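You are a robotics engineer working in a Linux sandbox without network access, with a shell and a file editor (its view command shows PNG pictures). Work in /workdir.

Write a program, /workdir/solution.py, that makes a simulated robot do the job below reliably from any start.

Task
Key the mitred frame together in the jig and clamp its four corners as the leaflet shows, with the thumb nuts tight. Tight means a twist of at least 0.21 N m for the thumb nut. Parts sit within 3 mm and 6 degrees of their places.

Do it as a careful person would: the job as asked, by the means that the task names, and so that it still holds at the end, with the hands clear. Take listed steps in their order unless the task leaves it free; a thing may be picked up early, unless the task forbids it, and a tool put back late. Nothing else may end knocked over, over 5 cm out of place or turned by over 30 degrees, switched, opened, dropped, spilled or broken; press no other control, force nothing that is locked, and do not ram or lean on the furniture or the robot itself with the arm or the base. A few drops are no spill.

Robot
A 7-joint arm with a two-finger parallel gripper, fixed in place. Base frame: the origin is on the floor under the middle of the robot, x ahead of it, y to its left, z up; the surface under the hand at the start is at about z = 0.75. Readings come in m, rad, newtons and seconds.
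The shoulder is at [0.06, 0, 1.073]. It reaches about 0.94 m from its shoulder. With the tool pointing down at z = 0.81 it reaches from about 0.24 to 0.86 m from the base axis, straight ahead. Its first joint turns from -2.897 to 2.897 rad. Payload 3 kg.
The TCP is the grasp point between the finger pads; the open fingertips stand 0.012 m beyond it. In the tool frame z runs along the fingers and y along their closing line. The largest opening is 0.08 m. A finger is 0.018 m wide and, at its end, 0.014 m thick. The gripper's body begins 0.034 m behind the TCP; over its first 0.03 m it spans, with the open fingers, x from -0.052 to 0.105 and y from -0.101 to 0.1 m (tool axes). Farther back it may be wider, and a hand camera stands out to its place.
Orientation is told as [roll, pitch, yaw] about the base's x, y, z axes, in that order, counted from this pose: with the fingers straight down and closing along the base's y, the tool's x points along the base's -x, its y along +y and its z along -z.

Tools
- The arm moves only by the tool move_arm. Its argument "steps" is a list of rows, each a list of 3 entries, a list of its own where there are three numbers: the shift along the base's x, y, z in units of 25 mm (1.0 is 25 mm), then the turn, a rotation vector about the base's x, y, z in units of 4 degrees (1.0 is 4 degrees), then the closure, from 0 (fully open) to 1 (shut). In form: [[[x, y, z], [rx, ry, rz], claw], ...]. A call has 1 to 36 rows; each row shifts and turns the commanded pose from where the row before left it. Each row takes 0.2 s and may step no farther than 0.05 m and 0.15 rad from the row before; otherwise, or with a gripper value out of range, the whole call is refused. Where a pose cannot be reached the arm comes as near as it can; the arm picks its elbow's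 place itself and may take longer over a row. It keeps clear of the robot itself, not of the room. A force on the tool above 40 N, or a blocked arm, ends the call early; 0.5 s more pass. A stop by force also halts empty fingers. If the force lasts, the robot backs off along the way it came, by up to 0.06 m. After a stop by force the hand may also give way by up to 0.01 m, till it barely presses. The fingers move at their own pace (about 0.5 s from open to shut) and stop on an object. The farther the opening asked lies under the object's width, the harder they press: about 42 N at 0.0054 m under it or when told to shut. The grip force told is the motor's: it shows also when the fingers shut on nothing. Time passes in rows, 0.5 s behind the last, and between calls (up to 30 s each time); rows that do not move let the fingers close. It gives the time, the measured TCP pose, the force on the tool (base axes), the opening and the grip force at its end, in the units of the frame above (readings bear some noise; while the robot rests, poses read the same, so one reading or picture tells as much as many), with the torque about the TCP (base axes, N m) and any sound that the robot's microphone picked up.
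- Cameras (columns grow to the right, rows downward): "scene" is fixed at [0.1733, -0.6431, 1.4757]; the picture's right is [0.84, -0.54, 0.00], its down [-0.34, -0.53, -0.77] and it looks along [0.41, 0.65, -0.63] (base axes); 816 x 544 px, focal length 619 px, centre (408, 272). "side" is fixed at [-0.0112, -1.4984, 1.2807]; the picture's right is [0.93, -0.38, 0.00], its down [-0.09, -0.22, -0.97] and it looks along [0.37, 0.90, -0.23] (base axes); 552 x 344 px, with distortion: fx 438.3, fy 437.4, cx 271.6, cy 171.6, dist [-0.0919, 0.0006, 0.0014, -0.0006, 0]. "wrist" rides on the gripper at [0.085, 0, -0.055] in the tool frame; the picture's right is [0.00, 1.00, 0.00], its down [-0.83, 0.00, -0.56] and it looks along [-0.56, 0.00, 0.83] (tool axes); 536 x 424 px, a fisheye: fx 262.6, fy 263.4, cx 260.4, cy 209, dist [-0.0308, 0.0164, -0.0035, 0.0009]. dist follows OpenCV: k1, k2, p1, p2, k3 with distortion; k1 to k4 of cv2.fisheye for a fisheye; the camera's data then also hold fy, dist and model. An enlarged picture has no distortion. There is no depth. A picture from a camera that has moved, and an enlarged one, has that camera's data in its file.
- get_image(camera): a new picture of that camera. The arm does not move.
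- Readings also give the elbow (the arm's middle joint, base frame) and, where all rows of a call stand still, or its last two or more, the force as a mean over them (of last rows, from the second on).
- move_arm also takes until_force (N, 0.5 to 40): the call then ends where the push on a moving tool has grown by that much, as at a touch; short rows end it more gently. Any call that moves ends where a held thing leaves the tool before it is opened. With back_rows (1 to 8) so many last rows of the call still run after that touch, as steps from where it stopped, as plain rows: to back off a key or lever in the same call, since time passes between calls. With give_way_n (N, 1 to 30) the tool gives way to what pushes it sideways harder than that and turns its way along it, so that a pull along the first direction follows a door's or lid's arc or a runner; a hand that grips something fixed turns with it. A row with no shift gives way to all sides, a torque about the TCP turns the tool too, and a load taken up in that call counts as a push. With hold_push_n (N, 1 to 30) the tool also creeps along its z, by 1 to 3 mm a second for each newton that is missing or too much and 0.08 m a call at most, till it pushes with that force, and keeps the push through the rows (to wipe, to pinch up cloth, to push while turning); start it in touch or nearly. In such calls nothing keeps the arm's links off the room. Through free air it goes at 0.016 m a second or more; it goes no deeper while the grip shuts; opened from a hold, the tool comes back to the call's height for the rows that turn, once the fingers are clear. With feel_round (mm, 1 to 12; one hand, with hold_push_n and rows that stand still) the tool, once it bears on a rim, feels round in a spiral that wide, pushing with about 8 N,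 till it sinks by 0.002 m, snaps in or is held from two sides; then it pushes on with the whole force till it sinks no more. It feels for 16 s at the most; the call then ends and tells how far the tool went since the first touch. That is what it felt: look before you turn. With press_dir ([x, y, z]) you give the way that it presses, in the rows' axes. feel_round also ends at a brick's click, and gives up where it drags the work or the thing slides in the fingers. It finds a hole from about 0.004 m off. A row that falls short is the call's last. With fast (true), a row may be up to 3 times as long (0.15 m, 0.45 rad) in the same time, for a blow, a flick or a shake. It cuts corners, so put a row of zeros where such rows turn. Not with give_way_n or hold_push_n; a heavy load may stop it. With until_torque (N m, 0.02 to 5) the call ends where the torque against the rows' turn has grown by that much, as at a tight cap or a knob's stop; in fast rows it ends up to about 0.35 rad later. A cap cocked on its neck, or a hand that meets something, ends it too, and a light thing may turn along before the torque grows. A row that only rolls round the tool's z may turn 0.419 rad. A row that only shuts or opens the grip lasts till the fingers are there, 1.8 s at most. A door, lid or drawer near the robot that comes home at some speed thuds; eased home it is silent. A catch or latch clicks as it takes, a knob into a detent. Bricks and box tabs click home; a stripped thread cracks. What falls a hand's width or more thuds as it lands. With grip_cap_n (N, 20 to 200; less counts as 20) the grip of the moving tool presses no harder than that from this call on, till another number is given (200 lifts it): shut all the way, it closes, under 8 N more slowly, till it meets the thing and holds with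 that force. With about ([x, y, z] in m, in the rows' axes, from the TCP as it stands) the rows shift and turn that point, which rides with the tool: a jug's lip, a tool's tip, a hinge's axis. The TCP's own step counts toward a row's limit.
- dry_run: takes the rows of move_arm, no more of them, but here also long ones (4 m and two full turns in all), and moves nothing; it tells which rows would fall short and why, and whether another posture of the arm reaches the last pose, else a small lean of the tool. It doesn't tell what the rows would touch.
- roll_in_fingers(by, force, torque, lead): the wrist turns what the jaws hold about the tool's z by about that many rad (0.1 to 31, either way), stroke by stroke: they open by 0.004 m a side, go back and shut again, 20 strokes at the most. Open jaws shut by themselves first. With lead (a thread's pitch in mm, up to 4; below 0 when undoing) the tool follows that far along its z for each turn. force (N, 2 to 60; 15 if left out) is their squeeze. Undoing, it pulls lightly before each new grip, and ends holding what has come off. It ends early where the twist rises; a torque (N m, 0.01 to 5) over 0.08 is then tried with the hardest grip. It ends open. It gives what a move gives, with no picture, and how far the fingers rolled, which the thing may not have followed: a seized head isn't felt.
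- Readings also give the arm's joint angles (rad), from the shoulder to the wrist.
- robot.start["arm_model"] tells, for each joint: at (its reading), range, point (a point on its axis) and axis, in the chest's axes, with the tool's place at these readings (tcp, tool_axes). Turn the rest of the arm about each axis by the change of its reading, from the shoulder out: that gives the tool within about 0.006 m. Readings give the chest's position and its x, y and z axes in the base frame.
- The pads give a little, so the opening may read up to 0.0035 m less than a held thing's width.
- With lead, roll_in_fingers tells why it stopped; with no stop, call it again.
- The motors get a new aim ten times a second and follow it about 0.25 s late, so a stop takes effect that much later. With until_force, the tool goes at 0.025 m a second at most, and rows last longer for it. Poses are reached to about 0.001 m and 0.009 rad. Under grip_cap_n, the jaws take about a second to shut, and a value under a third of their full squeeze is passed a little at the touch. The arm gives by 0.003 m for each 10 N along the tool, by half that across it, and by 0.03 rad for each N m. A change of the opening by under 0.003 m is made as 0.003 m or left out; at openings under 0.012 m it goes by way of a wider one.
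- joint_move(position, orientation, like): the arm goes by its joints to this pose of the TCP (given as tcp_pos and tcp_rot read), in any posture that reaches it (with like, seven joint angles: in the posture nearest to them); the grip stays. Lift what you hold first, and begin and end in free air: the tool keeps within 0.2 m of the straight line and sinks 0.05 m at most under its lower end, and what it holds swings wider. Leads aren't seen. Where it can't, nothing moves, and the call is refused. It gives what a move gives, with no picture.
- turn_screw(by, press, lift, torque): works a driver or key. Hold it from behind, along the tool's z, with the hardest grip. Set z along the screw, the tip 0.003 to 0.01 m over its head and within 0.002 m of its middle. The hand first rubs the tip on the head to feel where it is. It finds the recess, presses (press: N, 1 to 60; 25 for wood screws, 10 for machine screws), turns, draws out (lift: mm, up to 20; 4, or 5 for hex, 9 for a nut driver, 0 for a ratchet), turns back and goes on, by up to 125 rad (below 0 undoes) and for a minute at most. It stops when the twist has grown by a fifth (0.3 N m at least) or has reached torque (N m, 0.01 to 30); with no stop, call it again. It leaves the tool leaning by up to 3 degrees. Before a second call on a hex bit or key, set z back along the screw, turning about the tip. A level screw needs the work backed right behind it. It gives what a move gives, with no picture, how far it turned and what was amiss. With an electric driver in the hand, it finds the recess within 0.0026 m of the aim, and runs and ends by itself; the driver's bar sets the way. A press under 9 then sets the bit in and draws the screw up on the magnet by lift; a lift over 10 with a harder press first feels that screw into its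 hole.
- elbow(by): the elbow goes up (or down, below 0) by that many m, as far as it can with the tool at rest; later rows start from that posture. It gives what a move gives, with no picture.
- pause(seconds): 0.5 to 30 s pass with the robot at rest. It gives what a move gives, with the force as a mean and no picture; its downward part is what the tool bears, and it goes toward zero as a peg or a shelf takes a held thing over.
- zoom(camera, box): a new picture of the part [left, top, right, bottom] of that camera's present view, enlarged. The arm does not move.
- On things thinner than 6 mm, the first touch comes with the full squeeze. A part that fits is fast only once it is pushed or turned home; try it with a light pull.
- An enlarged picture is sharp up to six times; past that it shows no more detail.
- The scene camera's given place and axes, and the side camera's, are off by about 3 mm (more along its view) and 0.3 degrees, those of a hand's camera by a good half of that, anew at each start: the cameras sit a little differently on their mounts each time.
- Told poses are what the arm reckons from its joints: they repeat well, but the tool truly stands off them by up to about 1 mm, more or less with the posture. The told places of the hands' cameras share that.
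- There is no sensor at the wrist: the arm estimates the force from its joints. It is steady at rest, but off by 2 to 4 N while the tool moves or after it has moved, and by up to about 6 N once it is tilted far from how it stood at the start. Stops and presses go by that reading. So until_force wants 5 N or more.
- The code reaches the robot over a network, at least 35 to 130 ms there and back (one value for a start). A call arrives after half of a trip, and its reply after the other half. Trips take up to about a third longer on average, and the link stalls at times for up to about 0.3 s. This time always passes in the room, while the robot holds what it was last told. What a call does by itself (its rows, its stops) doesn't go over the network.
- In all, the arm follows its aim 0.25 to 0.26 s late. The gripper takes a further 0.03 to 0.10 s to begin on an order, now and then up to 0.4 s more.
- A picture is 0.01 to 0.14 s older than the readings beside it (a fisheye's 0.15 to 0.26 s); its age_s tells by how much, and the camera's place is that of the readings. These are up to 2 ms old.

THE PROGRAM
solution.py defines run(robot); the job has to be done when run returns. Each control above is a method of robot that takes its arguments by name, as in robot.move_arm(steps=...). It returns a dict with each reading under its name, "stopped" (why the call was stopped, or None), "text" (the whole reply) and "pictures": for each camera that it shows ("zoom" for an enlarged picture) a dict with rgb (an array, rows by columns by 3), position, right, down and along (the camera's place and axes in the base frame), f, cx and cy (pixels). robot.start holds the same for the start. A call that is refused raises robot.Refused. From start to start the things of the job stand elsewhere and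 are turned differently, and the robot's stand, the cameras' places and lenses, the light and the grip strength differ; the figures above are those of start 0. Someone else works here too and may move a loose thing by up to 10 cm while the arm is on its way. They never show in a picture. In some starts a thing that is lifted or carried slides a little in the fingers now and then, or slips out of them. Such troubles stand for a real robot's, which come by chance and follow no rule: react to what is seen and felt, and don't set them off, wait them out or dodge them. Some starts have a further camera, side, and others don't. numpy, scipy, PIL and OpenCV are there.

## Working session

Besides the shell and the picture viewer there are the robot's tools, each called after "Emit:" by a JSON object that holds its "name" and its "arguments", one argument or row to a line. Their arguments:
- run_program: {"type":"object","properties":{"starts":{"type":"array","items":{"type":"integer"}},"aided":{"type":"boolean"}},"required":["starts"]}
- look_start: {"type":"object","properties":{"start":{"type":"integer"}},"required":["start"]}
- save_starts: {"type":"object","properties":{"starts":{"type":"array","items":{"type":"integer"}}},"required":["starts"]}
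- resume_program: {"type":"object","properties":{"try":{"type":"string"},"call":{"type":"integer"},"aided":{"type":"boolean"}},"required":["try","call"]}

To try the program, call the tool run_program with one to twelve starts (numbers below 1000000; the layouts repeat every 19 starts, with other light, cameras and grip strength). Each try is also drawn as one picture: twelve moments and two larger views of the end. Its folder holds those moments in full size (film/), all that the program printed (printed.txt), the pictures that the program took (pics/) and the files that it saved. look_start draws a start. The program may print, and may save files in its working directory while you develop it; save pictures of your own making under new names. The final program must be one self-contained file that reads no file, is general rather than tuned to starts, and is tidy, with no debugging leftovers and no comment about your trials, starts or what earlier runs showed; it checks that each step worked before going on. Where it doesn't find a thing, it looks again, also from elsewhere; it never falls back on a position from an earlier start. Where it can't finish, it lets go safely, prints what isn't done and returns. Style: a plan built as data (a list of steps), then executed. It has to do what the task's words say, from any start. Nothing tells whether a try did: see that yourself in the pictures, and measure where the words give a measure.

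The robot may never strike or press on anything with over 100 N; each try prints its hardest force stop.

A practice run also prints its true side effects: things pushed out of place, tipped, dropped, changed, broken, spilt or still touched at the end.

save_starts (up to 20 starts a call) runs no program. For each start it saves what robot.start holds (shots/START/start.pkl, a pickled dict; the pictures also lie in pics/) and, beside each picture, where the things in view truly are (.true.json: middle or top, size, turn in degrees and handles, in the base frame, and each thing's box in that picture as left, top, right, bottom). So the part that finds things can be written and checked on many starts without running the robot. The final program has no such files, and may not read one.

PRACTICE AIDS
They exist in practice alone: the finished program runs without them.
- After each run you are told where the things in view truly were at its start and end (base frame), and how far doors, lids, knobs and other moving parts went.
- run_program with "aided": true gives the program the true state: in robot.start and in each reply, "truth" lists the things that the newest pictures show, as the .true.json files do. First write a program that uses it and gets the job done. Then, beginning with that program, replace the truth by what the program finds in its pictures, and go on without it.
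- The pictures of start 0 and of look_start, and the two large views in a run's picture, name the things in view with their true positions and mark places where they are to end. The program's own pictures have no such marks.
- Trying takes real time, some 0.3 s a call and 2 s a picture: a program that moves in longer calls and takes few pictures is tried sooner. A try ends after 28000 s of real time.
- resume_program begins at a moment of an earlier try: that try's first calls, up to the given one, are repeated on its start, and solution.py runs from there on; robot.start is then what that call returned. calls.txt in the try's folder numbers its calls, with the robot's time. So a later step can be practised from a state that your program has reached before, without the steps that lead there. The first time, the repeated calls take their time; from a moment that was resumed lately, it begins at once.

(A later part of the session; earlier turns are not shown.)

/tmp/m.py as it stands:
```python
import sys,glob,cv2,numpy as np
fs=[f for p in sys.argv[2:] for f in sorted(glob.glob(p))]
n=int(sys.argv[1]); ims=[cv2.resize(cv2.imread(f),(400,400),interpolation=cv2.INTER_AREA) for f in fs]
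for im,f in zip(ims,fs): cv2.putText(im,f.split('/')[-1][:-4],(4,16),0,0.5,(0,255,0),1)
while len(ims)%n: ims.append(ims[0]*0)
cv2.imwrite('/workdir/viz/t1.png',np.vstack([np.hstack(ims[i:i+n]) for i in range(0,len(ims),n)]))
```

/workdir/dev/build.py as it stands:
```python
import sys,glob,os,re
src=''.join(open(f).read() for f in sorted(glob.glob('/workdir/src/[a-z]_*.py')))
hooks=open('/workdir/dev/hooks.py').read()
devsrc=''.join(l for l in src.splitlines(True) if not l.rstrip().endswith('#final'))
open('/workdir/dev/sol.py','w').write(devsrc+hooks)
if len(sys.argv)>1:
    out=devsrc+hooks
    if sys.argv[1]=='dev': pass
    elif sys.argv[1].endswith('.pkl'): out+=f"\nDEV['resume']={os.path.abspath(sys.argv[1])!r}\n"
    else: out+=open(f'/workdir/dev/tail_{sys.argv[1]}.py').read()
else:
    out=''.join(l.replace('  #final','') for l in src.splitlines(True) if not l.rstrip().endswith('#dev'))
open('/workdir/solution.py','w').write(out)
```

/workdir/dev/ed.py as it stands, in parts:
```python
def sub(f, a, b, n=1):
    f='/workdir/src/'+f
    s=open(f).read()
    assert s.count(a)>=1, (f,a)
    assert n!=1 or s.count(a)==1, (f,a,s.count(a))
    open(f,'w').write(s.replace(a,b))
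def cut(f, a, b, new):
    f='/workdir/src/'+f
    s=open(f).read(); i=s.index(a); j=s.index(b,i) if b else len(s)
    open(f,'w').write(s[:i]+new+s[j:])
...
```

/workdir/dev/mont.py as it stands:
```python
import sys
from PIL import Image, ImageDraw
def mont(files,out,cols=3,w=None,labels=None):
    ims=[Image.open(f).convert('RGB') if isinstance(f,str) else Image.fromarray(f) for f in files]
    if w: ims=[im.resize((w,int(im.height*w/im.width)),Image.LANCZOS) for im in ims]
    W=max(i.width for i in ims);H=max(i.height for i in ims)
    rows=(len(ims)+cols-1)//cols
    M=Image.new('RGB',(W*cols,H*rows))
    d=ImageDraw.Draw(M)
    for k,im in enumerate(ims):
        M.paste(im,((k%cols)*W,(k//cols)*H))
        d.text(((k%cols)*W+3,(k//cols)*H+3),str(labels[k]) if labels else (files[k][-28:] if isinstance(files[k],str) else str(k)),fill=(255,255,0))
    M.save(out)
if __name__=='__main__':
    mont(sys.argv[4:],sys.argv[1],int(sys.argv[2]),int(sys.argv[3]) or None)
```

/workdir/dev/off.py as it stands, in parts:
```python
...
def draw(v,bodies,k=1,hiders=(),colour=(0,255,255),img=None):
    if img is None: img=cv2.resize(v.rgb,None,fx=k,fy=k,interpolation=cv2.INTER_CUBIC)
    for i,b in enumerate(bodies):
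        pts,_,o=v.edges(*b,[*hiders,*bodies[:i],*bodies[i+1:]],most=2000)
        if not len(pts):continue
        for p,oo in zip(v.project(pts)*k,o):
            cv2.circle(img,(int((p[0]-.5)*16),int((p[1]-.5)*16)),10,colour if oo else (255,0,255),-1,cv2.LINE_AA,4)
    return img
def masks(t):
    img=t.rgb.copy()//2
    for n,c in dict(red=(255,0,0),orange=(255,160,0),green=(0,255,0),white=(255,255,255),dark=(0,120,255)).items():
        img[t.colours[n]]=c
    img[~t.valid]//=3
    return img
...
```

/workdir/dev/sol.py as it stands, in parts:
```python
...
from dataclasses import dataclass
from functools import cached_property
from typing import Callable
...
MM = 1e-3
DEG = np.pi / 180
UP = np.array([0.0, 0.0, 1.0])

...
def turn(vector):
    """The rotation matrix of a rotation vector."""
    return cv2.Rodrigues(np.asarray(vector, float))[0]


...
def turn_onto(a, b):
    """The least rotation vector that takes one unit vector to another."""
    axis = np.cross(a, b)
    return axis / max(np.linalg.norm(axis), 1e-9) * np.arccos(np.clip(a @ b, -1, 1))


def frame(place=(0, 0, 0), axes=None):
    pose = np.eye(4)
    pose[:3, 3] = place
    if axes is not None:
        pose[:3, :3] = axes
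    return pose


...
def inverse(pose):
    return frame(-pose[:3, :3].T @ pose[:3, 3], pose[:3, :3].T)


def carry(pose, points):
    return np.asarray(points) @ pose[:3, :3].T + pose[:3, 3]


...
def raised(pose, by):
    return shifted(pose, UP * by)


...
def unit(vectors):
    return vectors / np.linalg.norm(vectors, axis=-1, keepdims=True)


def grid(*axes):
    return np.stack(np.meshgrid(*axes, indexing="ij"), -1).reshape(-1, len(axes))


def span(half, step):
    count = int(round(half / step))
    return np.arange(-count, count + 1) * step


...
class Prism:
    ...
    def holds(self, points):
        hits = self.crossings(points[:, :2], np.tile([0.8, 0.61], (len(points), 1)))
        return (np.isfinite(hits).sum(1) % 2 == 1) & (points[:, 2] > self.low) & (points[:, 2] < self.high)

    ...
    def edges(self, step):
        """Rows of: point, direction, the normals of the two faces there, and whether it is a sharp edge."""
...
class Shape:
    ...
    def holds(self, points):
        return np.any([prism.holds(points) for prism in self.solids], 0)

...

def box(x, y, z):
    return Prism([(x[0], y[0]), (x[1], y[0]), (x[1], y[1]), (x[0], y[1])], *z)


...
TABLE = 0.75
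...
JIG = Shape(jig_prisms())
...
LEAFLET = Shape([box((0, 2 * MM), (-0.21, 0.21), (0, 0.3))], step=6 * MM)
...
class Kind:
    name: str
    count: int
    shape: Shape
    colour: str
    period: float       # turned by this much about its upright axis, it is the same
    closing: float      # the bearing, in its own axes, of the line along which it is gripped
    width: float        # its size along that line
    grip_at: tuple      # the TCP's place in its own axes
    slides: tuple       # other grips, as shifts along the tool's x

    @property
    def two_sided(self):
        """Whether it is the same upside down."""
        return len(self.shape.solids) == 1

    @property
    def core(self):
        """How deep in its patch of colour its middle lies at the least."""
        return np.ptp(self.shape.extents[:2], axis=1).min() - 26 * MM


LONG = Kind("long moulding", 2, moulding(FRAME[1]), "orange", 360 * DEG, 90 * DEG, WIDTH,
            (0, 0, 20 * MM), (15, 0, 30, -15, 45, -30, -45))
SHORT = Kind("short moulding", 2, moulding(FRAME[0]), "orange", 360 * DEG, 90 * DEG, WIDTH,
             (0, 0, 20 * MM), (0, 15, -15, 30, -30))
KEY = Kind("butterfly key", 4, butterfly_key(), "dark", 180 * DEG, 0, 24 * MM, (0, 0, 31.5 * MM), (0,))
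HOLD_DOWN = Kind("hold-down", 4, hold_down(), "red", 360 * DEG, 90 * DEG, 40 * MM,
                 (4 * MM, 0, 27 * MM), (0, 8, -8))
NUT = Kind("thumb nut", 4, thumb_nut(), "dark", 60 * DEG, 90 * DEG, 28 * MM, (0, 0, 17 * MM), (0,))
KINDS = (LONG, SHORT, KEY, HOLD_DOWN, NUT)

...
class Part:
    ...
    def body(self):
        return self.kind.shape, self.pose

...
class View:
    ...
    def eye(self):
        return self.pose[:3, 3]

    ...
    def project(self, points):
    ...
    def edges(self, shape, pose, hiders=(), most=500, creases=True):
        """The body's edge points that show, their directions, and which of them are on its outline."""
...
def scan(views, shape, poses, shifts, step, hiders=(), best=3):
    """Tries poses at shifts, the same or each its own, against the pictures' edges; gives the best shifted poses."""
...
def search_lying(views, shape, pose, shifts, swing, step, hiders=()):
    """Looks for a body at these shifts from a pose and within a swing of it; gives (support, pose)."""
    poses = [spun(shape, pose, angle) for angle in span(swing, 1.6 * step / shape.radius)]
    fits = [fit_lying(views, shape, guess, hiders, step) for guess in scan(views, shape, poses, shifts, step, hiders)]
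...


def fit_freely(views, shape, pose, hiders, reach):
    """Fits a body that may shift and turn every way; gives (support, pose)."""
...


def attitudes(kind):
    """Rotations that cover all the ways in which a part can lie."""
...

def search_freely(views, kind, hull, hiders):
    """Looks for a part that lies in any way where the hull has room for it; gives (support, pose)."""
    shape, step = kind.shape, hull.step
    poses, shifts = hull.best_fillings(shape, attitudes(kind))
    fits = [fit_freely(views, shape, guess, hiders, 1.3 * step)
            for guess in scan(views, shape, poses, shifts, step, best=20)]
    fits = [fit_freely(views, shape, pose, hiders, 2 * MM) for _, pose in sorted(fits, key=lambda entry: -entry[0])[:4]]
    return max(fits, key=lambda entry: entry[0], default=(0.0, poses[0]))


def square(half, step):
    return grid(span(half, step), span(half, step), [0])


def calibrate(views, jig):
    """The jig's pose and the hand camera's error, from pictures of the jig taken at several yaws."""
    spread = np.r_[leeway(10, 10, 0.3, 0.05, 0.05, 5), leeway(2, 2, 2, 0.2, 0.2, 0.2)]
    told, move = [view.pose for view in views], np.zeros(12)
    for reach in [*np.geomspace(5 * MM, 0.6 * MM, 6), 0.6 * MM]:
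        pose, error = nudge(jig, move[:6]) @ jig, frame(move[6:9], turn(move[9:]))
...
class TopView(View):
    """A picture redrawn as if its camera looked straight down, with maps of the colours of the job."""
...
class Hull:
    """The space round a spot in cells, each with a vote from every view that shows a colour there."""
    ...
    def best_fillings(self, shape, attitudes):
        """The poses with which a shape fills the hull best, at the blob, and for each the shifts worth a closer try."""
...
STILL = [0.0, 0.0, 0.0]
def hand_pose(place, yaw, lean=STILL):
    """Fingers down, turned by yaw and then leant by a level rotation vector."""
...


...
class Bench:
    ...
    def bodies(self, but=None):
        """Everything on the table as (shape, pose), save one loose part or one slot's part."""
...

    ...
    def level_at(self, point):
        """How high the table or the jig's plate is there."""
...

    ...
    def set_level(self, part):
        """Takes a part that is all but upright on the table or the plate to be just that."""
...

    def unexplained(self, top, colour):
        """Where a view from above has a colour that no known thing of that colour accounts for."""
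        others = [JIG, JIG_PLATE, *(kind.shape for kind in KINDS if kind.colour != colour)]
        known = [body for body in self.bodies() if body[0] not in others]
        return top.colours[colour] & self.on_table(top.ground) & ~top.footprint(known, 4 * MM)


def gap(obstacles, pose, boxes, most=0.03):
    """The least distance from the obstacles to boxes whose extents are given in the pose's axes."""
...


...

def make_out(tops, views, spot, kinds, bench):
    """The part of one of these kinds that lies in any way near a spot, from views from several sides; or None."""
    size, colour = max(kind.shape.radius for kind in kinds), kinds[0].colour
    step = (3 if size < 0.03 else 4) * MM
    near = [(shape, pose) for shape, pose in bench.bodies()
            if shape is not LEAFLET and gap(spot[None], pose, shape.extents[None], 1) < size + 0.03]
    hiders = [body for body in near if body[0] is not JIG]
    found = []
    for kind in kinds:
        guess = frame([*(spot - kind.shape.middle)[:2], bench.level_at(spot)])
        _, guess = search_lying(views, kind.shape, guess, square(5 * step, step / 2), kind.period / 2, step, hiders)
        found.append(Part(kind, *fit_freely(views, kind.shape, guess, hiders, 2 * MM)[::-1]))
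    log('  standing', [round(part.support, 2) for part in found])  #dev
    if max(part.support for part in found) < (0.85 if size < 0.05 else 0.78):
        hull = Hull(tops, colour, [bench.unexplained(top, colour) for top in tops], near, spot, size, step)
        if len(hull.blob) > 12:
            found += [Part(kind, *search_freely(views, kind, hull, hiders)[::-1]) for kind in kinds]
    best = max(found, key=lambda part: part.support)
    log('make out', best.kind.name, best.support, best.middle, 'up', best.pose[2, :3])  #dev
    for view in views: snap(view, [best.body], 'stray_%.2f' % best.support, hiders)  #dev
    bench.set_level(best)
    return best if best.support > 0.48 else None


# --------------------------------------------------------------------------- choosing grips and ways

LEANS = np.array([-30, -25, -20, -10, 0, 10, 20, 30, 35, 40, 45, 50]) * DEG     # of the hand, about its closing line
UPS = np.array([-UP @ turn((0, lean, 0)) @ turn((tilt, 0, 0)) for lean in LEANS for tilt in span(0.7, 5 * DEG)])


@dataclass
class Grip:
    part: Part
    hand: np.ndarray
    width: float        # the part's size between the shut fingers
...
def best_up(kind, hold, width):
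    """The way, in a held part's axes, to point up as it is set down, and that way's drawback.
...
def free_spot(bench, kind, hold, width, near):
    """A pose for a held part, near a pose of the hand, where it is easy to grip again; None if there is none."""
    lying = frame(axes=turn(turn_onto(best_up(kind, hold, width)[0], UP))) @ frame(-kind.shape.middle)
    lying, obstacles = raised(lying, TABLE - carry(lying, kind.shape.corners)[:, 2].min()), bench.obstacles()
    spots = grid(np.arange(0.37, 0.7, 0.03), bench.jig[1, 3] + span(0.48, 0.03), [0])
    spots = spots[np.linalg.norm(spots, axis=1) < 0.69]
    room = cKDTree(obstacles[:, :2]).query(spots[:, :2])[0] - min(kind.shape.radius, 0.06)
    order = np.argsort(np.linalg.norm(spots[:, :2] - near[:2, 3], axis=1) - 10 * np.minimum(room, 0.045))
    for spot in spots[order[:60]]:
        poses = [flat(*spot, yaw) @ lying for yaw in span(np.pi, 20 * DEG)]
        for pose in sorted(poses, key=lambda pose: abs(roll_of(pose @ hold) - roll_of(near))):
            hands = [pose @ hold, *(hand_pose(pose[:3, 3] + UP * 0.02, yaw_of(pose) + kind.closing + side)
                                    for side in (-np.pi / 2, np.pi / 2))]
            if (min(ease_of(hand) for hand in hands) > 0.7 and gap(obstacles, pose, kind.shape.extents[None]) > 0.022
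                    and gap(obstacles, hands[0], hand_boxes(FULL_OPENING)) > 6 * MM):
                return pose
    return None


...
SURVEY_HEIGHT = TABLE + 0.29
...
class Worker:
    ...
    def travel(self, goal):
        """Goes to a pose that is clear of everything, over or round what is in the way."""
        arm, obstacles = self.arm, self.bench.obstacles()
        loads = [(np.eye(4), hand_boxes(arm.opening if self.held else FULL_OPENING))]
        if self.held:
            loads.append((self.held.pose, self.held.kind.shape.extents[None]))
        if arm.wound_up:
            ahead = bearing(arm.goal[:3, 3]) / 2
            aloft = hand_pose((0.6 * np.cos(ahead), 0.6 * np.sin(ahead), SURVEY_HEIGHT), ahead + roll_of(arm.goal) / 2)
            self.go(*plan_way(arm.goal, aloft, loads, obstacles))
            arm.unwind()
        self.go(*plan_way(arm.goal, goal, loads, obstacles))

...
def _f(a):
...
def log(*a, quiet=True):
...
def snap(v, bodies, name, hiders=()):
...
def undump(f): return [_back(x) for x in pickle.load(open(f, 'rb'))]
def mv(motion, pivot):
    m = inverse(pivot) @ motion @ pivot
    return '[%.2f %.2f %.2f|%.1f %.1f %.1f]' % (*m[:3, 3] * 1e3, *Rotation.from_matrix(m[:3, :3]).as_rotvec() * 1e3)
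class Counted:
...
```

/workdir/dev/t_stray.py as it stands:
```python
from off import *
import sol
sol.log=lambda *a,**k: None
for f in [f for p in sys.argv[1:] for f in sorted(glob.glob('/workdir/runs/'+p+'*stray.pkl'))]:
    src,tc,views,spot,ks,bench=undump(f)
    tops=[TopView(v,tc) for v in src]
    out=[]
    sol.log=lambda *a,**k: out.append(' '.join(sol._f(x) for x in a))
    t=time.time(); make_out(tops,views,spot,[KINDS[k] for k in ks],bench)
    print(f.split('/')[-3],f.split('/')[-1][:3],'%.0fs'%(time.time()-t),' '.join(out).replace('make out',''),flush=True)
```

```bash
cd /workdir && cat > /tmp/t6.py <<'EOF'
from off import *
import sol
sol.log=lambda *a,**k: None
f=glob.glob('/workdir/runs/022_start8/dumps/%s_stray.pkl'%sys.argv[1])[0]
src,tc,views,spot,ks,bench=undump(f)
kind=KINDS[ks[0]]; shape=kind.shape
tops=[TopView(v,tc) for v in src]
size=shape.radius; step=3*MM
near = [(s, p) for s, p in bench.bodies() if s is not LEAFLET and gap(spot[None], p, s.extents[None], 1) < size + 0.03]
hull=Hull(tops,'dark',[bench.unexplained(t,'dark') for t in tops],near,spot,size,step)
print('blob',len(hull.blob),hull.blob.mean(0),hull.blob.min(0),hull.blob.max(0),hull.votes.max())
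att=attitudes(kind); print(len(att))
ims=[]
for t in tops:
    c=t.project(spot).astype(int)
    a=t.rgb[c[1]-30:c[1]+30,c[0]-30:c[0]+30]; b=masks(t)[c[1]-30:c[1]+30,c[0]-30:c[0]+30]
    ims.append(cv2.resize(np.vstack([a,b]),None,fx=5,fy=5,interpolation=cv2.INTER_NEAREST))
Image.fromarray(np.hstack(ims)).save('/workdir/viz/t1.png')
# brute force
t0=time.time()
mid=np.array(eval(sys.argv[2]))
poses=[frame(mid,a)@frame(-shape.middle) for a in att]
sh=grid(span(6*MM,3*MM),span(6*MM,3*MM),span(3*MM,3*MM))
for g in scan(views,shape,poses,sh,step,best=8):
    s,p=fit_freely(views,shape,g,[],4*MM); s2,p=fit_freely(views,shape,p,[],2*MM)
    print('%.2f %.2f'%(s,s2),carry(p,shape.middle),p[2,:3])
print(time.time()-t0)
EOF
dev/py /tmp/t6.py 024 '[0.605,-0.192,0.764]'
```

```text
blob 506 [ 0.607 -0.189  0.763] [ 0.589 -0.203  0.752] [ 0.625 -0.176  0.785] 3.0
768
0.17 0.16 [ 0.605 -0.192  0.762] [-0.248  0.092  0.964]
0.21 0.21 [ 0.606 -0.191  0.761] [-0.193  0.088  0.977]
0.23 0.22 [ 0.606 -0.192  0.761] [-0.193 -0.118  0.974]
0.19 0.20 [ 0.606 -0.191  0.761] [-0.03   0.182  0.983]
0.19 0.20 [ 0.606 -0.191  0.761] [ 0.03  -0.182  0.983]
0.21 0.21 [ 0.606 -0.191  0.761] [0.139 0.12  0.983]
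0.21 0.21 [ 0.606 -0.191  0.761] [ 0.193 -0.088  0.977]
0.18 0.17 [ 0.603 -0.192  0.761] [-0.344  0.278  0.897]
4.9144978523254395
```

View /workdir/viz/t1.png

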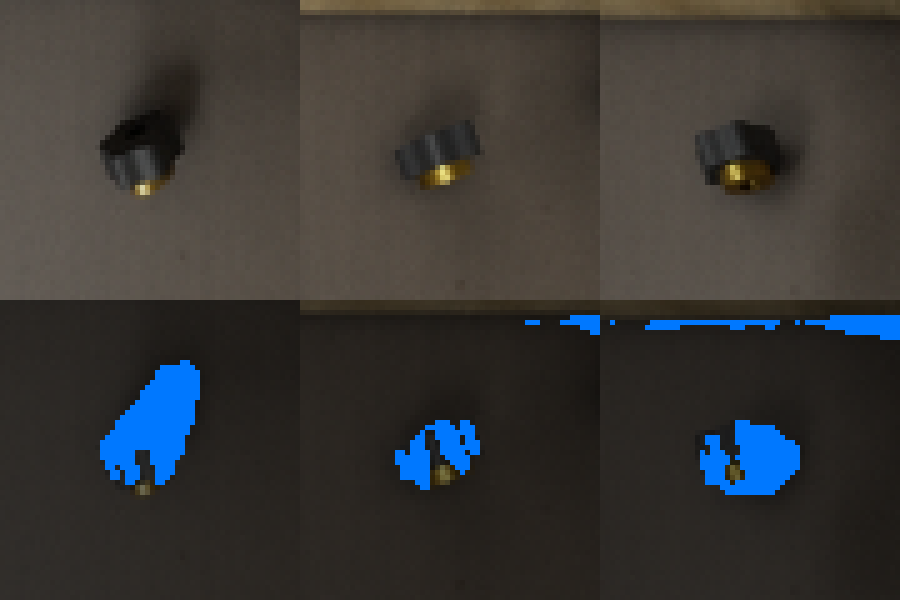

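```bash
cd /workdir && cat > /tmp/t7.py <<'EOF'
from off import *
import sol
sol.log=lambda *a,**k: None
f=glob.glob('/workdir/runs/022_start8/dumps/024_stray.pkl')[0]
src,tc,views,spot,ks,bench=undump(f)
shape=NUT.shape
mid=np.array([0.605,-0.192,0.764])
res=[]
for yaw in (100,110,120):
  for spin in (0,15,30,45):
    a=Rotation.from_euler('ZYZ',[yaw,90,spin],degrees=True).as_matrix()
    g=frame(mid,a)@frame(-shape.middle)
    s,p=fit_freely(views,shape,g,[],4*MM); s2,p=fit_freely(views,shape,p,[],2*MM)
    print(yaw,spin,'%.2f %.2f'%(s,s2),carry(p,shape.middle),p[:3,2],[len(v.edges(shape,p,creases=False)[0]) for v in views])
    res.append((s2,p))
p=max(res,key=lambda e:e[0])[1]
ims=[draw(v,[(shape,p)]) for v in views]
Image.fromarray(np.hstack([cv2.resize(i,(420,420)) for i in ims])).save('/workdir/viz/t1.png')
EOF
dev/py /tmp/t7.py
```

```text
100 0 0.62 0.68 [ 0.606 -0.193  0.765] [-0.312  0.95  -0.002] [120, 94, 107]
100 15 0.66 0.68 [ 0.606 -0.193  0.764] [-0.312  0.95  -0.003] [120, 94, 107]
100 30 0.66 0.67 [ 0.606 -0.193  0.765] [-0.312  0.95  -0.002] [120, 94, 107]
100 45 0.66 0.66 [ 0.606 -0.193  0.765] [-0.312  0.95  -0.002] [120, 94, 107]
110 0 0.66 0.68 [ 0.606 -0.193  0.765] [-0.312  0.95  -0.002] [120, 94, 107]
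110 15 0.68 0.67 [ 0.606 -0.193  0.764] [-0.311  0.95  -0.003] [120, 94, 107]
110 30 0.67 0.68 [ 0.606 -0.193  0.764] [-0.312  0.95  -0.003] [120, 94, 107]
110 45 0.68 0.67 [ 0.606 -0.193  0.765] [-0.312  0.95  -0.002] [120, 94, 107]
120 0 0.64 0.68 [ 0.606 -0.193  0.765] [-0.312  0.95  -0.003] [120, 94, 107]
120 15 0.66 0.67 [ 0.606 -0.193  0.765] [-0.312  0.95  -0.002] [120, 94, 107]
120 30 0.67 0.67 [ 0.606 -0.193  0.765] [-0.312  0.95  -0.002] [120, 94, 107]
120 45 0.68 0.68 [ 0.606 -0.193  0.765] [-0.312  0.95  -0.002] [120, 94, 107]
```

View /workdir/viz/t1.png

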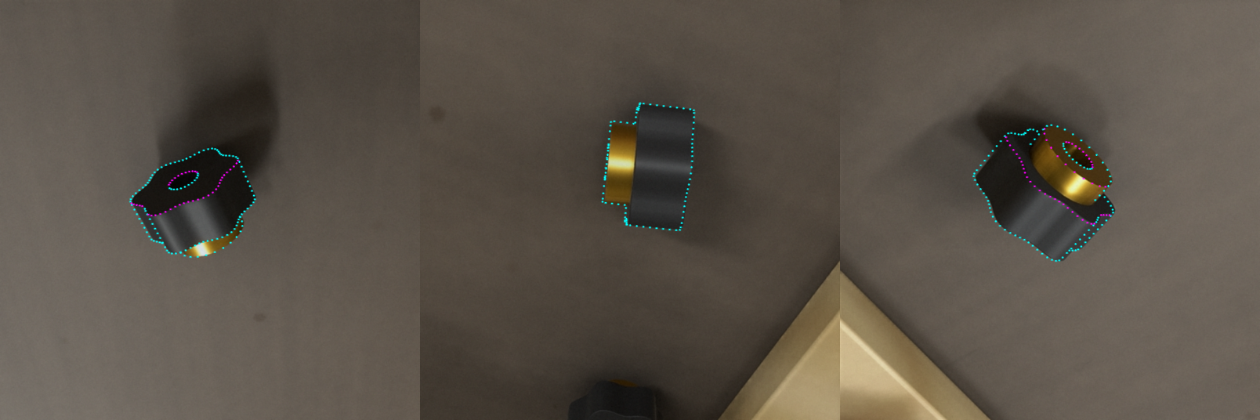

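```bash
cd /workdir && ls runs/*/dumps/*stray.pkl | cut -d/ -f2 | uniq -c; (dev/py dev/t_stray.py '022_start8/dumps/0[0-1][0-9]' > /tmp/base1.txt &) ; dev/py dev/t_stray.py '022_start8/dumps/0[2-3][0-9]' '022_start10/dumps/*' > /tmp/base2.txt; sleep 20; cat /tmp/base1.txt /tmp/base2.txt | cut -c1-170
```

```text
     24 019_start3
      6 019_start7
     18 020_start3
     72 020_start7
      1 022_start10
     37 022_start8
022_start8 001 13s   standing [(0.37)]  long moulding 0.791 [0.6391,0.0272,0.7838] up [-0.0015,-0.0062,1.]
022_start8 002 2s   standing [(0.86)]  long moulding 0.857 [0.3999,0.1092,0.7596] up [0.0014,0.0343,0.9994]
022_start8 003 8s   standing [(0.25)]  butterfly key 0.300 [0.4547,-0.0604,0.7694] up [0.998,0.0609,-0.0158]
022_start8 004 8s   standing [(0.13)]  butterfly key 0.400 [0.536,-0.2021,0.7409] up [-0.9825,-0.1038,0.1546]
022_start8 005 9s   standing [(0.18)]  butterfly key 0.237 [0.4131,-0.1725,0.7688] up [0.7033,0.5525,0.4474]
022_start8 006 9s   standing [(0.37)]  butterfly key 0.369 [0.4182,-0.0616,0.76] up [0.0748,-0.04,0.9964]
022_start8 007 9s   standing [(0.22)]  butterfly key 0.355 [0.5327,-0.2056,0.7466] up [0.912,0.3462,0.2199]
022_start8 008 9s   standing [(0.13)]  butterfly key 0.421 [0.6191,-0.0206,0.7747] up [1.,-0.0076,0.001]
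022_start8 009 8s   standing [(0.2)]  butterfly key 0.831 [0.493,-0.0418,0.7581] up [0.028,0.9996,-0.0038]
022_start8 010 9s   standing [(0.81)]  butterfly key 0.811 [0.6105,-0.1893,0.7647] up [0.0168,0.0045,0.9998]
022_start8 011 8s   standing [(0.2)]  butterfly key 0.733 [0.6255,-0.1537,0.7587] up [-0.0133,0.9996,0.0268]
022_start8 012 6s   standing [(0.76)]  butterfly key 0.757 [0.6435,-0.2217,0.7648] up [0.0018,-0.0024,1.]
022_start8 013 0s   standing [(0.88)]  butterfly key 0.882 [0.4287,0.0556,0.7647] up [-0.0091,-0.0023,1.]
022_start8 014 9s   standing [(0.18)]  butterfly key 0.850 [0.6149,-0.1864,0.7583] up [-0.0217,0.9997,-0.009]
022_start8 015 8s   standing [(0.26)]  butterfly key 0.703 [0.6038,-0.1858,0.7579] up [-0.066,0.9978,-0.0018]
022_start8 016 0s   standing [(0.88)]  butterfly key 0.885 [0.5826,-0.1939,0.7647] up [0.008,0.0009,1.]
022_start8 017 10s   standing [(0.15)]  hold-down 0.912 [0.5366,-0.1422,0.7776] up [0.431,-0.0013,0.9023]
022_start8 018 1s   standing [(0.91)]  hold-down 0.915 [0.5498,-0.221,0.7656] up [0.0039,0.0022,1.]
022_start8 019 10s   standing [(0.72)]  hold-down 0.899 [0.5773,-0.2962,0.7653] up [-0.001,-0.0027,-1.]
022_start8 020 10s   standing [(0.13)]  hold-down 0.749 [0.5991,-0.2971,0.7821] up [-1.,-0.0056,0.0049]
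022_start8 021 9s   standing [(0.78)]  hold-down 0.785 [0.6114,-0.2763,0.7653] up [-0.0008,0.0063,1.]
022_start8 022 0s   standing [(0.9)]  thumb nut 0.899 [0.6968,-0.1605,0.7599] up [0.0026,0.0034,1.]
022_start8 023 9s   standing [(0.65)]  thumb nut 0.780 [0.6484,-0.0032,0.7841] up [-0.0017,-0.0024,-1.]
022_start8 024 8s   standing [(0.19)]  thumb nut 0.218 [0.6058,-0.1913,0.7607] up [-0.1476,-0.1165,0.9822]
022_start8 025 8s   standing [(0.18)]  thumb nut 0.206 [0.6062,-0.1916,0.7615] up [0.2219,-0.1196,0.9677]
022_start8 026 9s   standing [(0.16)]  thumb nut 0.775 [0.6967,-0.1604,0.7597] up [-0.0002,0.002,1.]
022_start8 027 8s   standing [(0.14)]  thumb nut 0.246 [0.604,-0.193,0.761] up [-0.5674,-0.1623,0.8073]
022_start8 028 6s   standing [(0.07)]  thumb nut 0.461 [0.7723,-0.0274,0.808] up [-0.8185,0.4947,0.2921]
022_start8 029 8s   standing [(0.07)]  thumb nut 0.173 [0.7011,-0.0204,0.7973] up [-0.7568,0.3672,0.5407]
022_start8 030 8s   standing [(0.21)]  thumb nut 0.286 [0.6049,-0.1918,0.7614] up [-0.5188,0.0854,0.8506]
022_start8 031 8s   standing [(0.07)]  thumb nut 0.292 [0.6057,-0.1938,0.7634] up [-0.7689,0.4496,0.4546]
022_start8 032 8s   standing [(0.03)]  thumb nut 0.195 [0.7285,-0.0336,0.8177] up [-0.3237,0.5181,0.7917]
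022_start8 033 7s   standing [(0.1)]  thumb nut 0.319 [0.8183,-0.032,0.7508] up [-0.6747,0.7011,0.2308]
022_start8 034 0s   standing [(0.09)]  thumb nut 0.093 [1.0657,-0.1202,0.7587] up [0.0342,-0.0288,0.999]
022_start8 035 8s   standing [(0.21)]  thumb nut 0.284 [0.7915,-0.0566,0.7905] up [-0.7618,0.6056,0.2299]
022_start8 036 8s   standing [(0.07)]  thumb nut 0.208 [0.6572,0.2346,0.7658] up [-0.9434,-0.0177,0.3312]
022_start8 037 6s   standing [(0.11)]  thumb nut 0.505 [0.8116,-0.0192,0.765] up [-0.8931,0.4424,0.0811]
022_start10 001 2s   standing [(0.89)]  long moulding 0.886 [0.6438,0.2961,0.7599] up [-0.0006,0.0123,0.9999]
```

```bash
cd /workdir && dev/lg 022_start8 290 560 260 'patch|still|held|sight|miss|centre|standing' | head -40; python3 /tmp/m.py 3 'runs/022_start8/snaps/*_00356_*' 
```

```text
 290.2  lowered right short moulding 0.036 [-1.7, 0.3, 0.9] True
 293.0  check right short moulding jig 0.86 part 0.78 [0.26 -0.19 -0.00|0.0 -0.0 0.9]
 293.0 checkpoint 191 fit the far left butterfly key real 206.651
 297.9 pin butterfly key 0.963 [0.01 -0.21 0.00|0.0 0.0 4.4]
 304.9 picked butterfly key [0.5742,-0.1949,0.7643] up [0.,0.,1.] lean [0.,-0.,0.] askew [0,0,0] reach 0.230 w 23.600 24.000 open 36.000 err [0.074,-0.0794,-0.0211] [-1.3, -1.3, 1.2] 25.200
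 311.1 DROPPED butterfly key lean 3.873 jig axes [-0.1426,-0.1112,0.086]
 311.1 SETBACK fit the far left butterfly key the butterfly key slipped out of the fingers
 340.6 oddities [((0.491), (-0.033), 'dark', 12), ((0.49), (-0.049), 'dark', 16), ((0.506), (-0.183), 'dark', 12), ((0.412), (-0.167), 'dark', 13), ((0.515), (-0.186), 'dark', 12), ((0.429), (-0.049), 'dark', 10), ((0.496), (-0.034), 'dark', 8), ((0.451), (-0.
 356.1   standing [(0.25)]
 356.1 make out butterfly key 0.300 [0.4547,-0.0604,0.7694] up [0.998,0.0609,-0.0158]
 377.7 unwound [0.85,0.02,-1.07,2.15,0.01,0.98,0.62] [0.59,0.01,-0.81,2.15,0.01,0.98,0.63]
 386.6   standing [(0.13)]
 386.6 make out butterfly key 0.400 [0.536,-0.2021,0.7409] up [-0.9825,-0.1038,0.1546]
 412.3   standing [(0.18)]
 412.3 make out butterfly key 0.237 [0.4131,-0.1725,0.7688] up [0.7033,0.5525,0.4474]
 437.1   standing [(0.37)]
 437.1 make out butterfly key 0.369 [0.4182,-0.0616,0.76] up [0.0748,-0.04,0.9964]
 473.1 oddities [((0.497), (-0.042), 'dark', 14), ((0.49), (-0.039), 'dark', 15), ((0.49), (-0.052), 'dark', 17), ((0.504), (-0.055), 'dark', 12), ((0.509), (-0.029), 'dark', 8), ((0.428), (-0.05), 'dark', 8), ((0.543), (-0.22), 'dark', 10), ((0.52), (-0.187),
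 490.0   standing [(0.22)]
 490.0 make out butterfly key 0.355 [0.5327,-0.2056,0.7466] up [0.912,0.3462,0.2199]
 514.7   standing [(0.13)]
 514.7 make out butterfly key 0.421 [0.6191,-0.0206,0.7747] up [1.,-0.0076,0.001]
 541.3   standing [(0.2)]
 541.3 make out butterfly key 0.831 [0.493,-0.0418,0.7581] up [0.028,0.9996,-0.0038]
 541.3 survey [0, 0, 4, 4, 4] missing 0 jig [0.6659,0.0494] leaflet (array([0.87521828, 0.07318638]), (-0.04167920438407182))
 556.4 pin butterfly key 0.963 [-0.23 -0.22 0.00|0.0 0.0 1.7]
```

View /workdir/viz/t1.png

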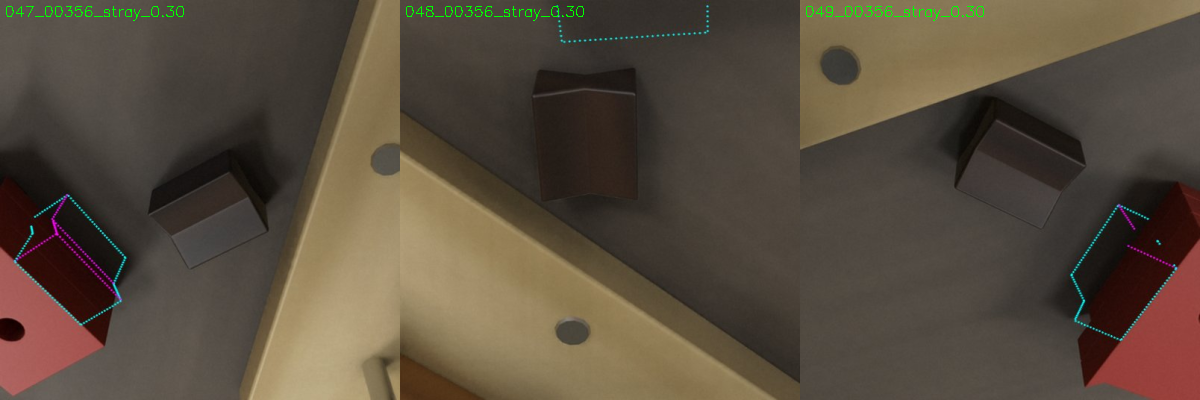

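```bash
cd /workdir && cat > /tmp/e1.py <<'EOF'
from ed import *
sub(P,'''    slides: tuple       # other grips, as shifts along the tool's x
''','''    slides: tuple       # other grips, as shifts along the tool's x
    tipped: tuple       # what points up, in its own axes, in the other ways in which it can rest on a face
''')
sub(P,'''(0, 0, 20 * MM), (15, 0, 30, -15, 45, -30, -45))''','''(0, 0, 20 * MM), (15, 0, 30, -15, 45, -30, -45), (LEFT, -LEFT))''')
sub(P,'''(0, 0, 20 * MM), (0, 15, -15, 30, -30))''','''(0, 0, 20 * MM), (0, 15, -15, 30, -30), (LEFT, -LEFT))''')
sub(P,'''"dark", 180 * DEG, 0, 24 * MM, (0, 0, 31.5 * MM), (0,))''','''"dark", 180 * DEG, 0, 24 * MM,
           (0, 0, 31.5 * MM), (0,), (LEFT, AHEAD))''')
sub(P,'''(4 * MM, 0, 27 * MM), (0, 8, -8))''','''(4 * MM, 0, 27 * MM), (0, 8, -8), (LEFT, -LEFT, AHEAD, -UP))''')
sub(P,'''"dark", 60 * DEG, 90 * DEG, 28 * MM, (0, 0, 17 * MM), (0,))''','''"dark", 60 * DEG, 90 * DEG, 28 * MM,
           (0, 0, 17 * MM), (0,), (LEFT, -UP))''')
sub(A,'''UP = np.array([0.0, 0.0, 1.0])''','''AHEAD, LEFT, UP = np.eye(3)''')
sub(A,'''    axis = np.cross(a, b)
    return axis / max(np.linalg.norm(axis), 1e-9) * np.arccos(np.clip(a @ b, -1, 1))''','''    return unit(np.cross(a, b) + [1e-12, 0, 0]) * np.arccos(np.clip(a @ b, -1, 1))''')
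sub(A,'''def box(x, y, z):''','''def resting(shape, up, spot, level):
    """The pose of a body that rests on a level, with its middle over a spot and a way of its own pointing up."""
    pose = frame(spot, turn(turn_onto(up, UP))) @ frame(-shape.middle)
    return raised(pose, level - carry(pose, shape.corners)[:, 2].min())


def box(x, y, z):''')
sub(G,'''    lying = frame(axes=turn(turn_onto(best_up(kind, hold, width)[0], UP))) @ frame(-kind.shape.middle)
    lying, obstacles = raised(lying, TABLE - carry(lying, kind.shape.corners)[:, 2].min()), bench.obstacles()
''','''    lying, obstacles = resting(kind.shape, best_up(kind, hold, width)[0], STILL, TABLE), bench.obstacles()
''')
sub(B,'''    def unexplained(self, top, colour):''','''    def has_room_for(self, part):
        """Whether a part could be where it seems to be: neither in the table nor in another thing."""
        core = part.middle + 0.7 * (part.bulk - part.middle)
        sunk = [core[:, 2] < TABLE, *(shape.holds(carry(inverse(pose), core)) for shape, pose in self.bodies())]
        return np.any(sunk, 0).mean() < 0.1

    def unexplained(self, top, colour):''')
s=open(B).read()
s=s[:s.index('def make_out(')]+'''def make_out(tops, views, spot, kinds, bench):
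    """The part of one of these kinds that lies in any way near a spot, from views from several sides; or None."""
    size, colour = max(kind.shape.radius for kind in kinds), kinds[0].colour
    step = (3 if size < 0.03 else 4) * MM
    near = [(shape, pose) for shape, pose in bench.bodies()
            if shape is not LEAFLET and gap(spot[None], pose, shape.extents[None], 1) < size + 0.03]
    hiders = [body for body in near if body[0] is not JIG]

    def on_a_face(kind, up):
        guess, swing = resting(kind.shape, up, spot, bench.level_at(spot)), kind.period / 2 if up[2] else np.pi
        _, guess = search_lying(views, kind.shape, guess, square(6 * step, step / 2), swing, step / 1.5, hiders)
        return [fit_freely(views, kind.shape, guess, hiders, 2 * MM)]

    def in_any_way(kind):
        hull = Hull(tops, colour, [bench.unexplained(top, colour) for top in tops], near, spot, size, step)
        return search_freely(views, kind, hull, hiders) if len(hull.blob) > 12 else []

    searches = [*((kind, partial(on_a_face, up=UP)) for kind in kinds),
                *((kind, partial(on_a_face, up=up)) for kind in kinds for up in kind.tipped),
                *((kind, in_any_way) for kind in kinds)]
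    best = Part(kinds[0], frame(spot))
    for kind, search in searches:
        for support, pose in search(kind):
            part = Part(kind, pose, support)
            log('  option', kind.name, '%.2f' % support, pose[2, :3], bench.has_room_for(part))  #dev
            if support > best.support and bench.has_room_for(part):
                best = part
        if best.support > (0.85 if size < 0.05 else 0.78):
            break
    log('make out', best.kind.name, best.support, best.middle, 'up', best.pose[2, :3])  #dev
    for view in views: snap(view, [best.body], 'stray_%.2f' % best.support, hiders)  #dev
    bench.set_level(best)
    return best if best.support > 0.48 else None
'''
open(B,'w').write(s)
sub(A,'from functools import cached_property','from functools import cached_property, partial')
cut(V,'def search_freely(','def square(','''def search_freely(views, kind, hull, hiders):
    """Looks for a part that lies in any way where the hull has room for it; gives a few (support, pose)."""
    shape, step = kind.shape, hull.step
    guesses = scan(views, shape, *hull.best_fillings(shape, attitudes(kind)), step, best=250)
    guesses = scan(views, shape, guesses, grid(*[span(step, step / 2)] * 3), step / 2, best=100)
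    fits = [fit_freely(views, shape, guess, hiders, 1.3 * step) for guess in unlike(shape, guesses, 1.5 * step)[:16]]
    return [fit_freely(views, shape, pose, hiders, 2 * MM) for _, pose in sorted(fits, key=lambda entry: -entry[0])[:4]]


def unlike(shape, poses, distance):
    """The poses without those in which the shape lies within a distance of where an earlier one has it."""
    kept, tree = [], cKDTree(shape.points)
    for pose in poses:
        if all(tree.query(carry(inverse(old) @ pose, shape.points[::7]))[0].max() > distance for old in kept):
            kept.append(pose)
    return kept


''')
sub(W,"hand_pose((0.6 * np.cos(ahead), 0.6 * np.sin(ahead), SURVEY_HEIGHT)","hand_pose((0.47 * np.cos(ahead), 0.47 * np.sin(ahead), SURVEY_HEIGHT)")
EOF
cat dev/ed.py; dev/py /tmp/e1.py && python3 dev/build.py dev && cat > dev/t_stray.py <<'EOF'
from off import *
import sol
for f in [f for p in sys.argv[1:] for f in sorted(glob.glob('/workdir/runs/'+p+'*stray.pkl'))]:
    src,tc,views,spot,ks,bench=undump(f)
    tops=[TopView(v,tc) for v in src]
    out=[]
    sol.log=lambda *a,**k: out.append(a)
    t=time.time(); make_out(tops,views,spot,[KINDS[k] for k in ks],bench)
    print(f.split('/')[-3],f.split('/')[-1][:3],'%.0fs'%(time.time()-t),' '.join(a[2][1:]+'x'*(not a[4]) for a in out[:-1]),'|',' '.join(sol._f(x) for x in out[-1][1:]),flush=True)
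EOF
(dev/py dev/t_stray.py '022_start8/dumps/0[0-1][0-9]' > /tmp/new1.txt &) ; dev/py dev/t_stray.py '022_start8/dumps/0[2-3][0-9]' '022_start10/dumps/*' > /tmp/new2.txt; sleep 30; cat /tmp/new1.txt /tmp/new2.txt | cut -c10-170
```

```text
def sub(f, a, b, n=1):
    f='/workdir/src/'+f
    s=open(f).read()
    assert s.count(a)>=1, (f,a)
    assert n!=1 or s.count(a)==1, (f,a,s.count(a))
    open(f,'w').write(s.replace(a,b))
def cut(f, a, b, new):
    f='/workdir/src/'+f
    s=open(f).read(); i=s.index(a); j=s.index(b,i) if b else len(s)
    open(f,'w').write(s[:i]+new+s[j:])
A,P,V,R,B,G,W,H=[x+'.py' for x in 'a_geom b_parts c_vision d_arm e_bench f_grips g_worker h_plan'.split()]
8 001 9s   standing [(0.37)]  long moulding 0.791 [0.6391,0.0272,0.7838] up [-0.0015,-0.0062,1.]
8 002 1s   standing [(0.86)]  long moulding 0.857 [0.3999,0.1092,0.7596] up [0.0014,0.0343,0.9994]
8 003 6s   standing [(0.25)]  butterfly key 0.300 [0.4547,-0.0604,0.7694] up [0.998,0.0609,-0.0158]
8 004 6s   standing [(0.13)]  butterfly key 0.400 [0.536,-0.2021,0.7409] up [-0.9825,-0.1038,0.1546]
8 005 6s   standing [(0.18)]  butterfly key 0.237 [0.4131,-0.1725,0.7688] up [0.7033,0.5525,0.4474]
8 006 6s   standing [(0.37)]  butterfly key 0.369 [0.4182,-0.0616,0.76] up [0.0748,-0.04,0.9964]
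8 007 6s   standing [(0.22)]  butterfly key 0.355 [0.5327,-0.2056,0.7466] up [0.912,0.3462,0.2199]
8 008 7s   standing [(0.13)]  butterfly key 0.421 [0.6191,-0.0206,0.7747] up [1.,-0.0076,0.001]
8 009 6s   standing [(0.2)]  butterfly key 0.831 [0.493,-0.0418,0.7581] up [0.028,0.9996,-0.0038]
8 010 7s   standing [(0.81)]  butterfly key 0.811 [0.6105,-0.1893,0.7647] up [0.0168,0.0045,0.9998]
8 011 7s   standing [(0.2)]  butterfly key 0.733 [0.6255,-0.1537,0.7587] up [-0.0133,0.9996,0.0268]
8 012 5s   standing [(0.76)]  butterfly key 0.757 [0.6435,-0.2217,0.7648] up [0.0018,-0.0024,1.]
8 013 0s   standing [(0.88)]  butterfly key 0.882 [0.4287,0.0556,0.7647] up [-0.0091,-0.0023,1.]
8 014 6s   standing [(0.18)]  butterfly key 0.850 [0.6149,-0.1864,0.7583] up [-0.0217,0.9997,-0.009]
8 015 7s   standing [(0.26)]  butterfly key 0.703 [0.6038,-0.1858,0.7579] up [-0.066,0.9978,-0.0018]
8 016 0s   standing [(0.88)]  butterfly key 0.885 [0.5826,-0.1939,0.7647] up [0.008,0.0009,1.]
8 017 8s   standing [(0.15)]  hold-down 0.912 [0.5366,-0.1422,0.7776] up [0.431,-0.0013,0.9023]
8 018 1s   standing [(0.91)]  hold-down 0.915 [0.5498,-0.221,0.7656] up [0.0039,0.0022,1.]
8 019 7s   standing [(0.72)]  hold-down 0.899 [0.5773,-0.2962,0.7653] up [-0.001,-0.0027,-1.]
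8 020 7s   standing [(0.13)]  hold-down 0.749 [0.5991,-0.2971,0.7821] up [-1.,-0.0056,0.0049]
8 021 7s   standing [(0.78)]  hold-down 0.785 [0.6114,-0.2763,0.7653] up [-0.0008,0.0063,1.]
8 022 0s   standing [(0.9)]  thumb nut 0.899 [0.6968,-0.1605,0.7599] up [0.0026,0.0034,1.]
8 023 6s   standing [(0.65)]  thumb nut 0.780 [0.6484,-0.0032,0.7841] up [-0.0017,-0.0024,-1.]
8 024 5s   standing [(0.19)]  thumb nut 0.218 [0.6058,-0.1913,0.7607] up [-0.1476,-0.1165,0.9822]
8 025 5s   standing [(0.18)]  thumb nut 0.206 [0.6062,-0.1916,0.7615] up [0.2219,-0.1196,0.9677]
8 026 6s   standing [(0.16)]  thumb nut 0.775 [0.6967,-0.1604,0.7597] up [-0.0002,0.002,1.]
8 027 6s   standing [(0.14)]  thumb nut 0.246 [0.604,-0.193,0.761] up [-0.5674,-0.1623,0.8073]
8 028 5s   standing [(0.07)]  thumb nut 0.461 [0.7723,-0.0274,0.808] up [-0.8185,0.4947,0.2921]
8 029 6s   standing [(0.07)]  thumb nut 0.173 [0.7011,-0.0204,0.7973] up [-0.7568,0.3672,0.5407]
8 030 6s   standing [(0.21)]  thumb nut 0.286 [0.6049,-0.1918,0.7614] up [-0.5188,0.0854,0.8506]
8 031 6s   standing [(0.07)]  thumb nut 0.292 [0.6057,-0.1938,0.7634] up [-0.7689,0.4496,0.4546]
8 032 6s   standing [(0.03)]  thumb nut 0.195 [0.7285,-0.0336,0.8177] up [-0.3237,0.5181,0.7917]
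8 033 6s   standing [(0.1)]  thumb nut 0.319 [0.8183,-0.032,0.7508] up [-0.6747,0.7011,0.2308]
8 034 0s   standing [(0.09)]  thumb nut 0.093 [1.0657,-0.1202,0.7587] up [0.0342,-0.0288,0.999]
8 035 6s   standing [(0.21)]  thumb nut 0.284 [0.7915,-0.0566,0.7905] up [-0.7618,0.6056,0.2299]
8 036 6s   standing [(0.07)]  thumb nut 0.208 [0.6572,0.2346,0.7658] up [-0.9434,-0.0177,0.3312]
8 037 4s   standing [(0.11)]  thumb nut 0.505 [0.8116,-0.0192,0.765] up [-0.8931,0.4424,0.0811]
10 001 2s   standing [(0.89)]  long moulding 0.886 [0.6438,0.2961,0.7599] up [-0.0006,0.0123,0.9999]Traceback (most recent call last):
  File "/tmp/e1.py", line 34, in <module>
    s=open(B).read()
      ~~~~^^^
FileNotFoundError: [Errno 2] No such file or directory: 'e_bench.py'
```

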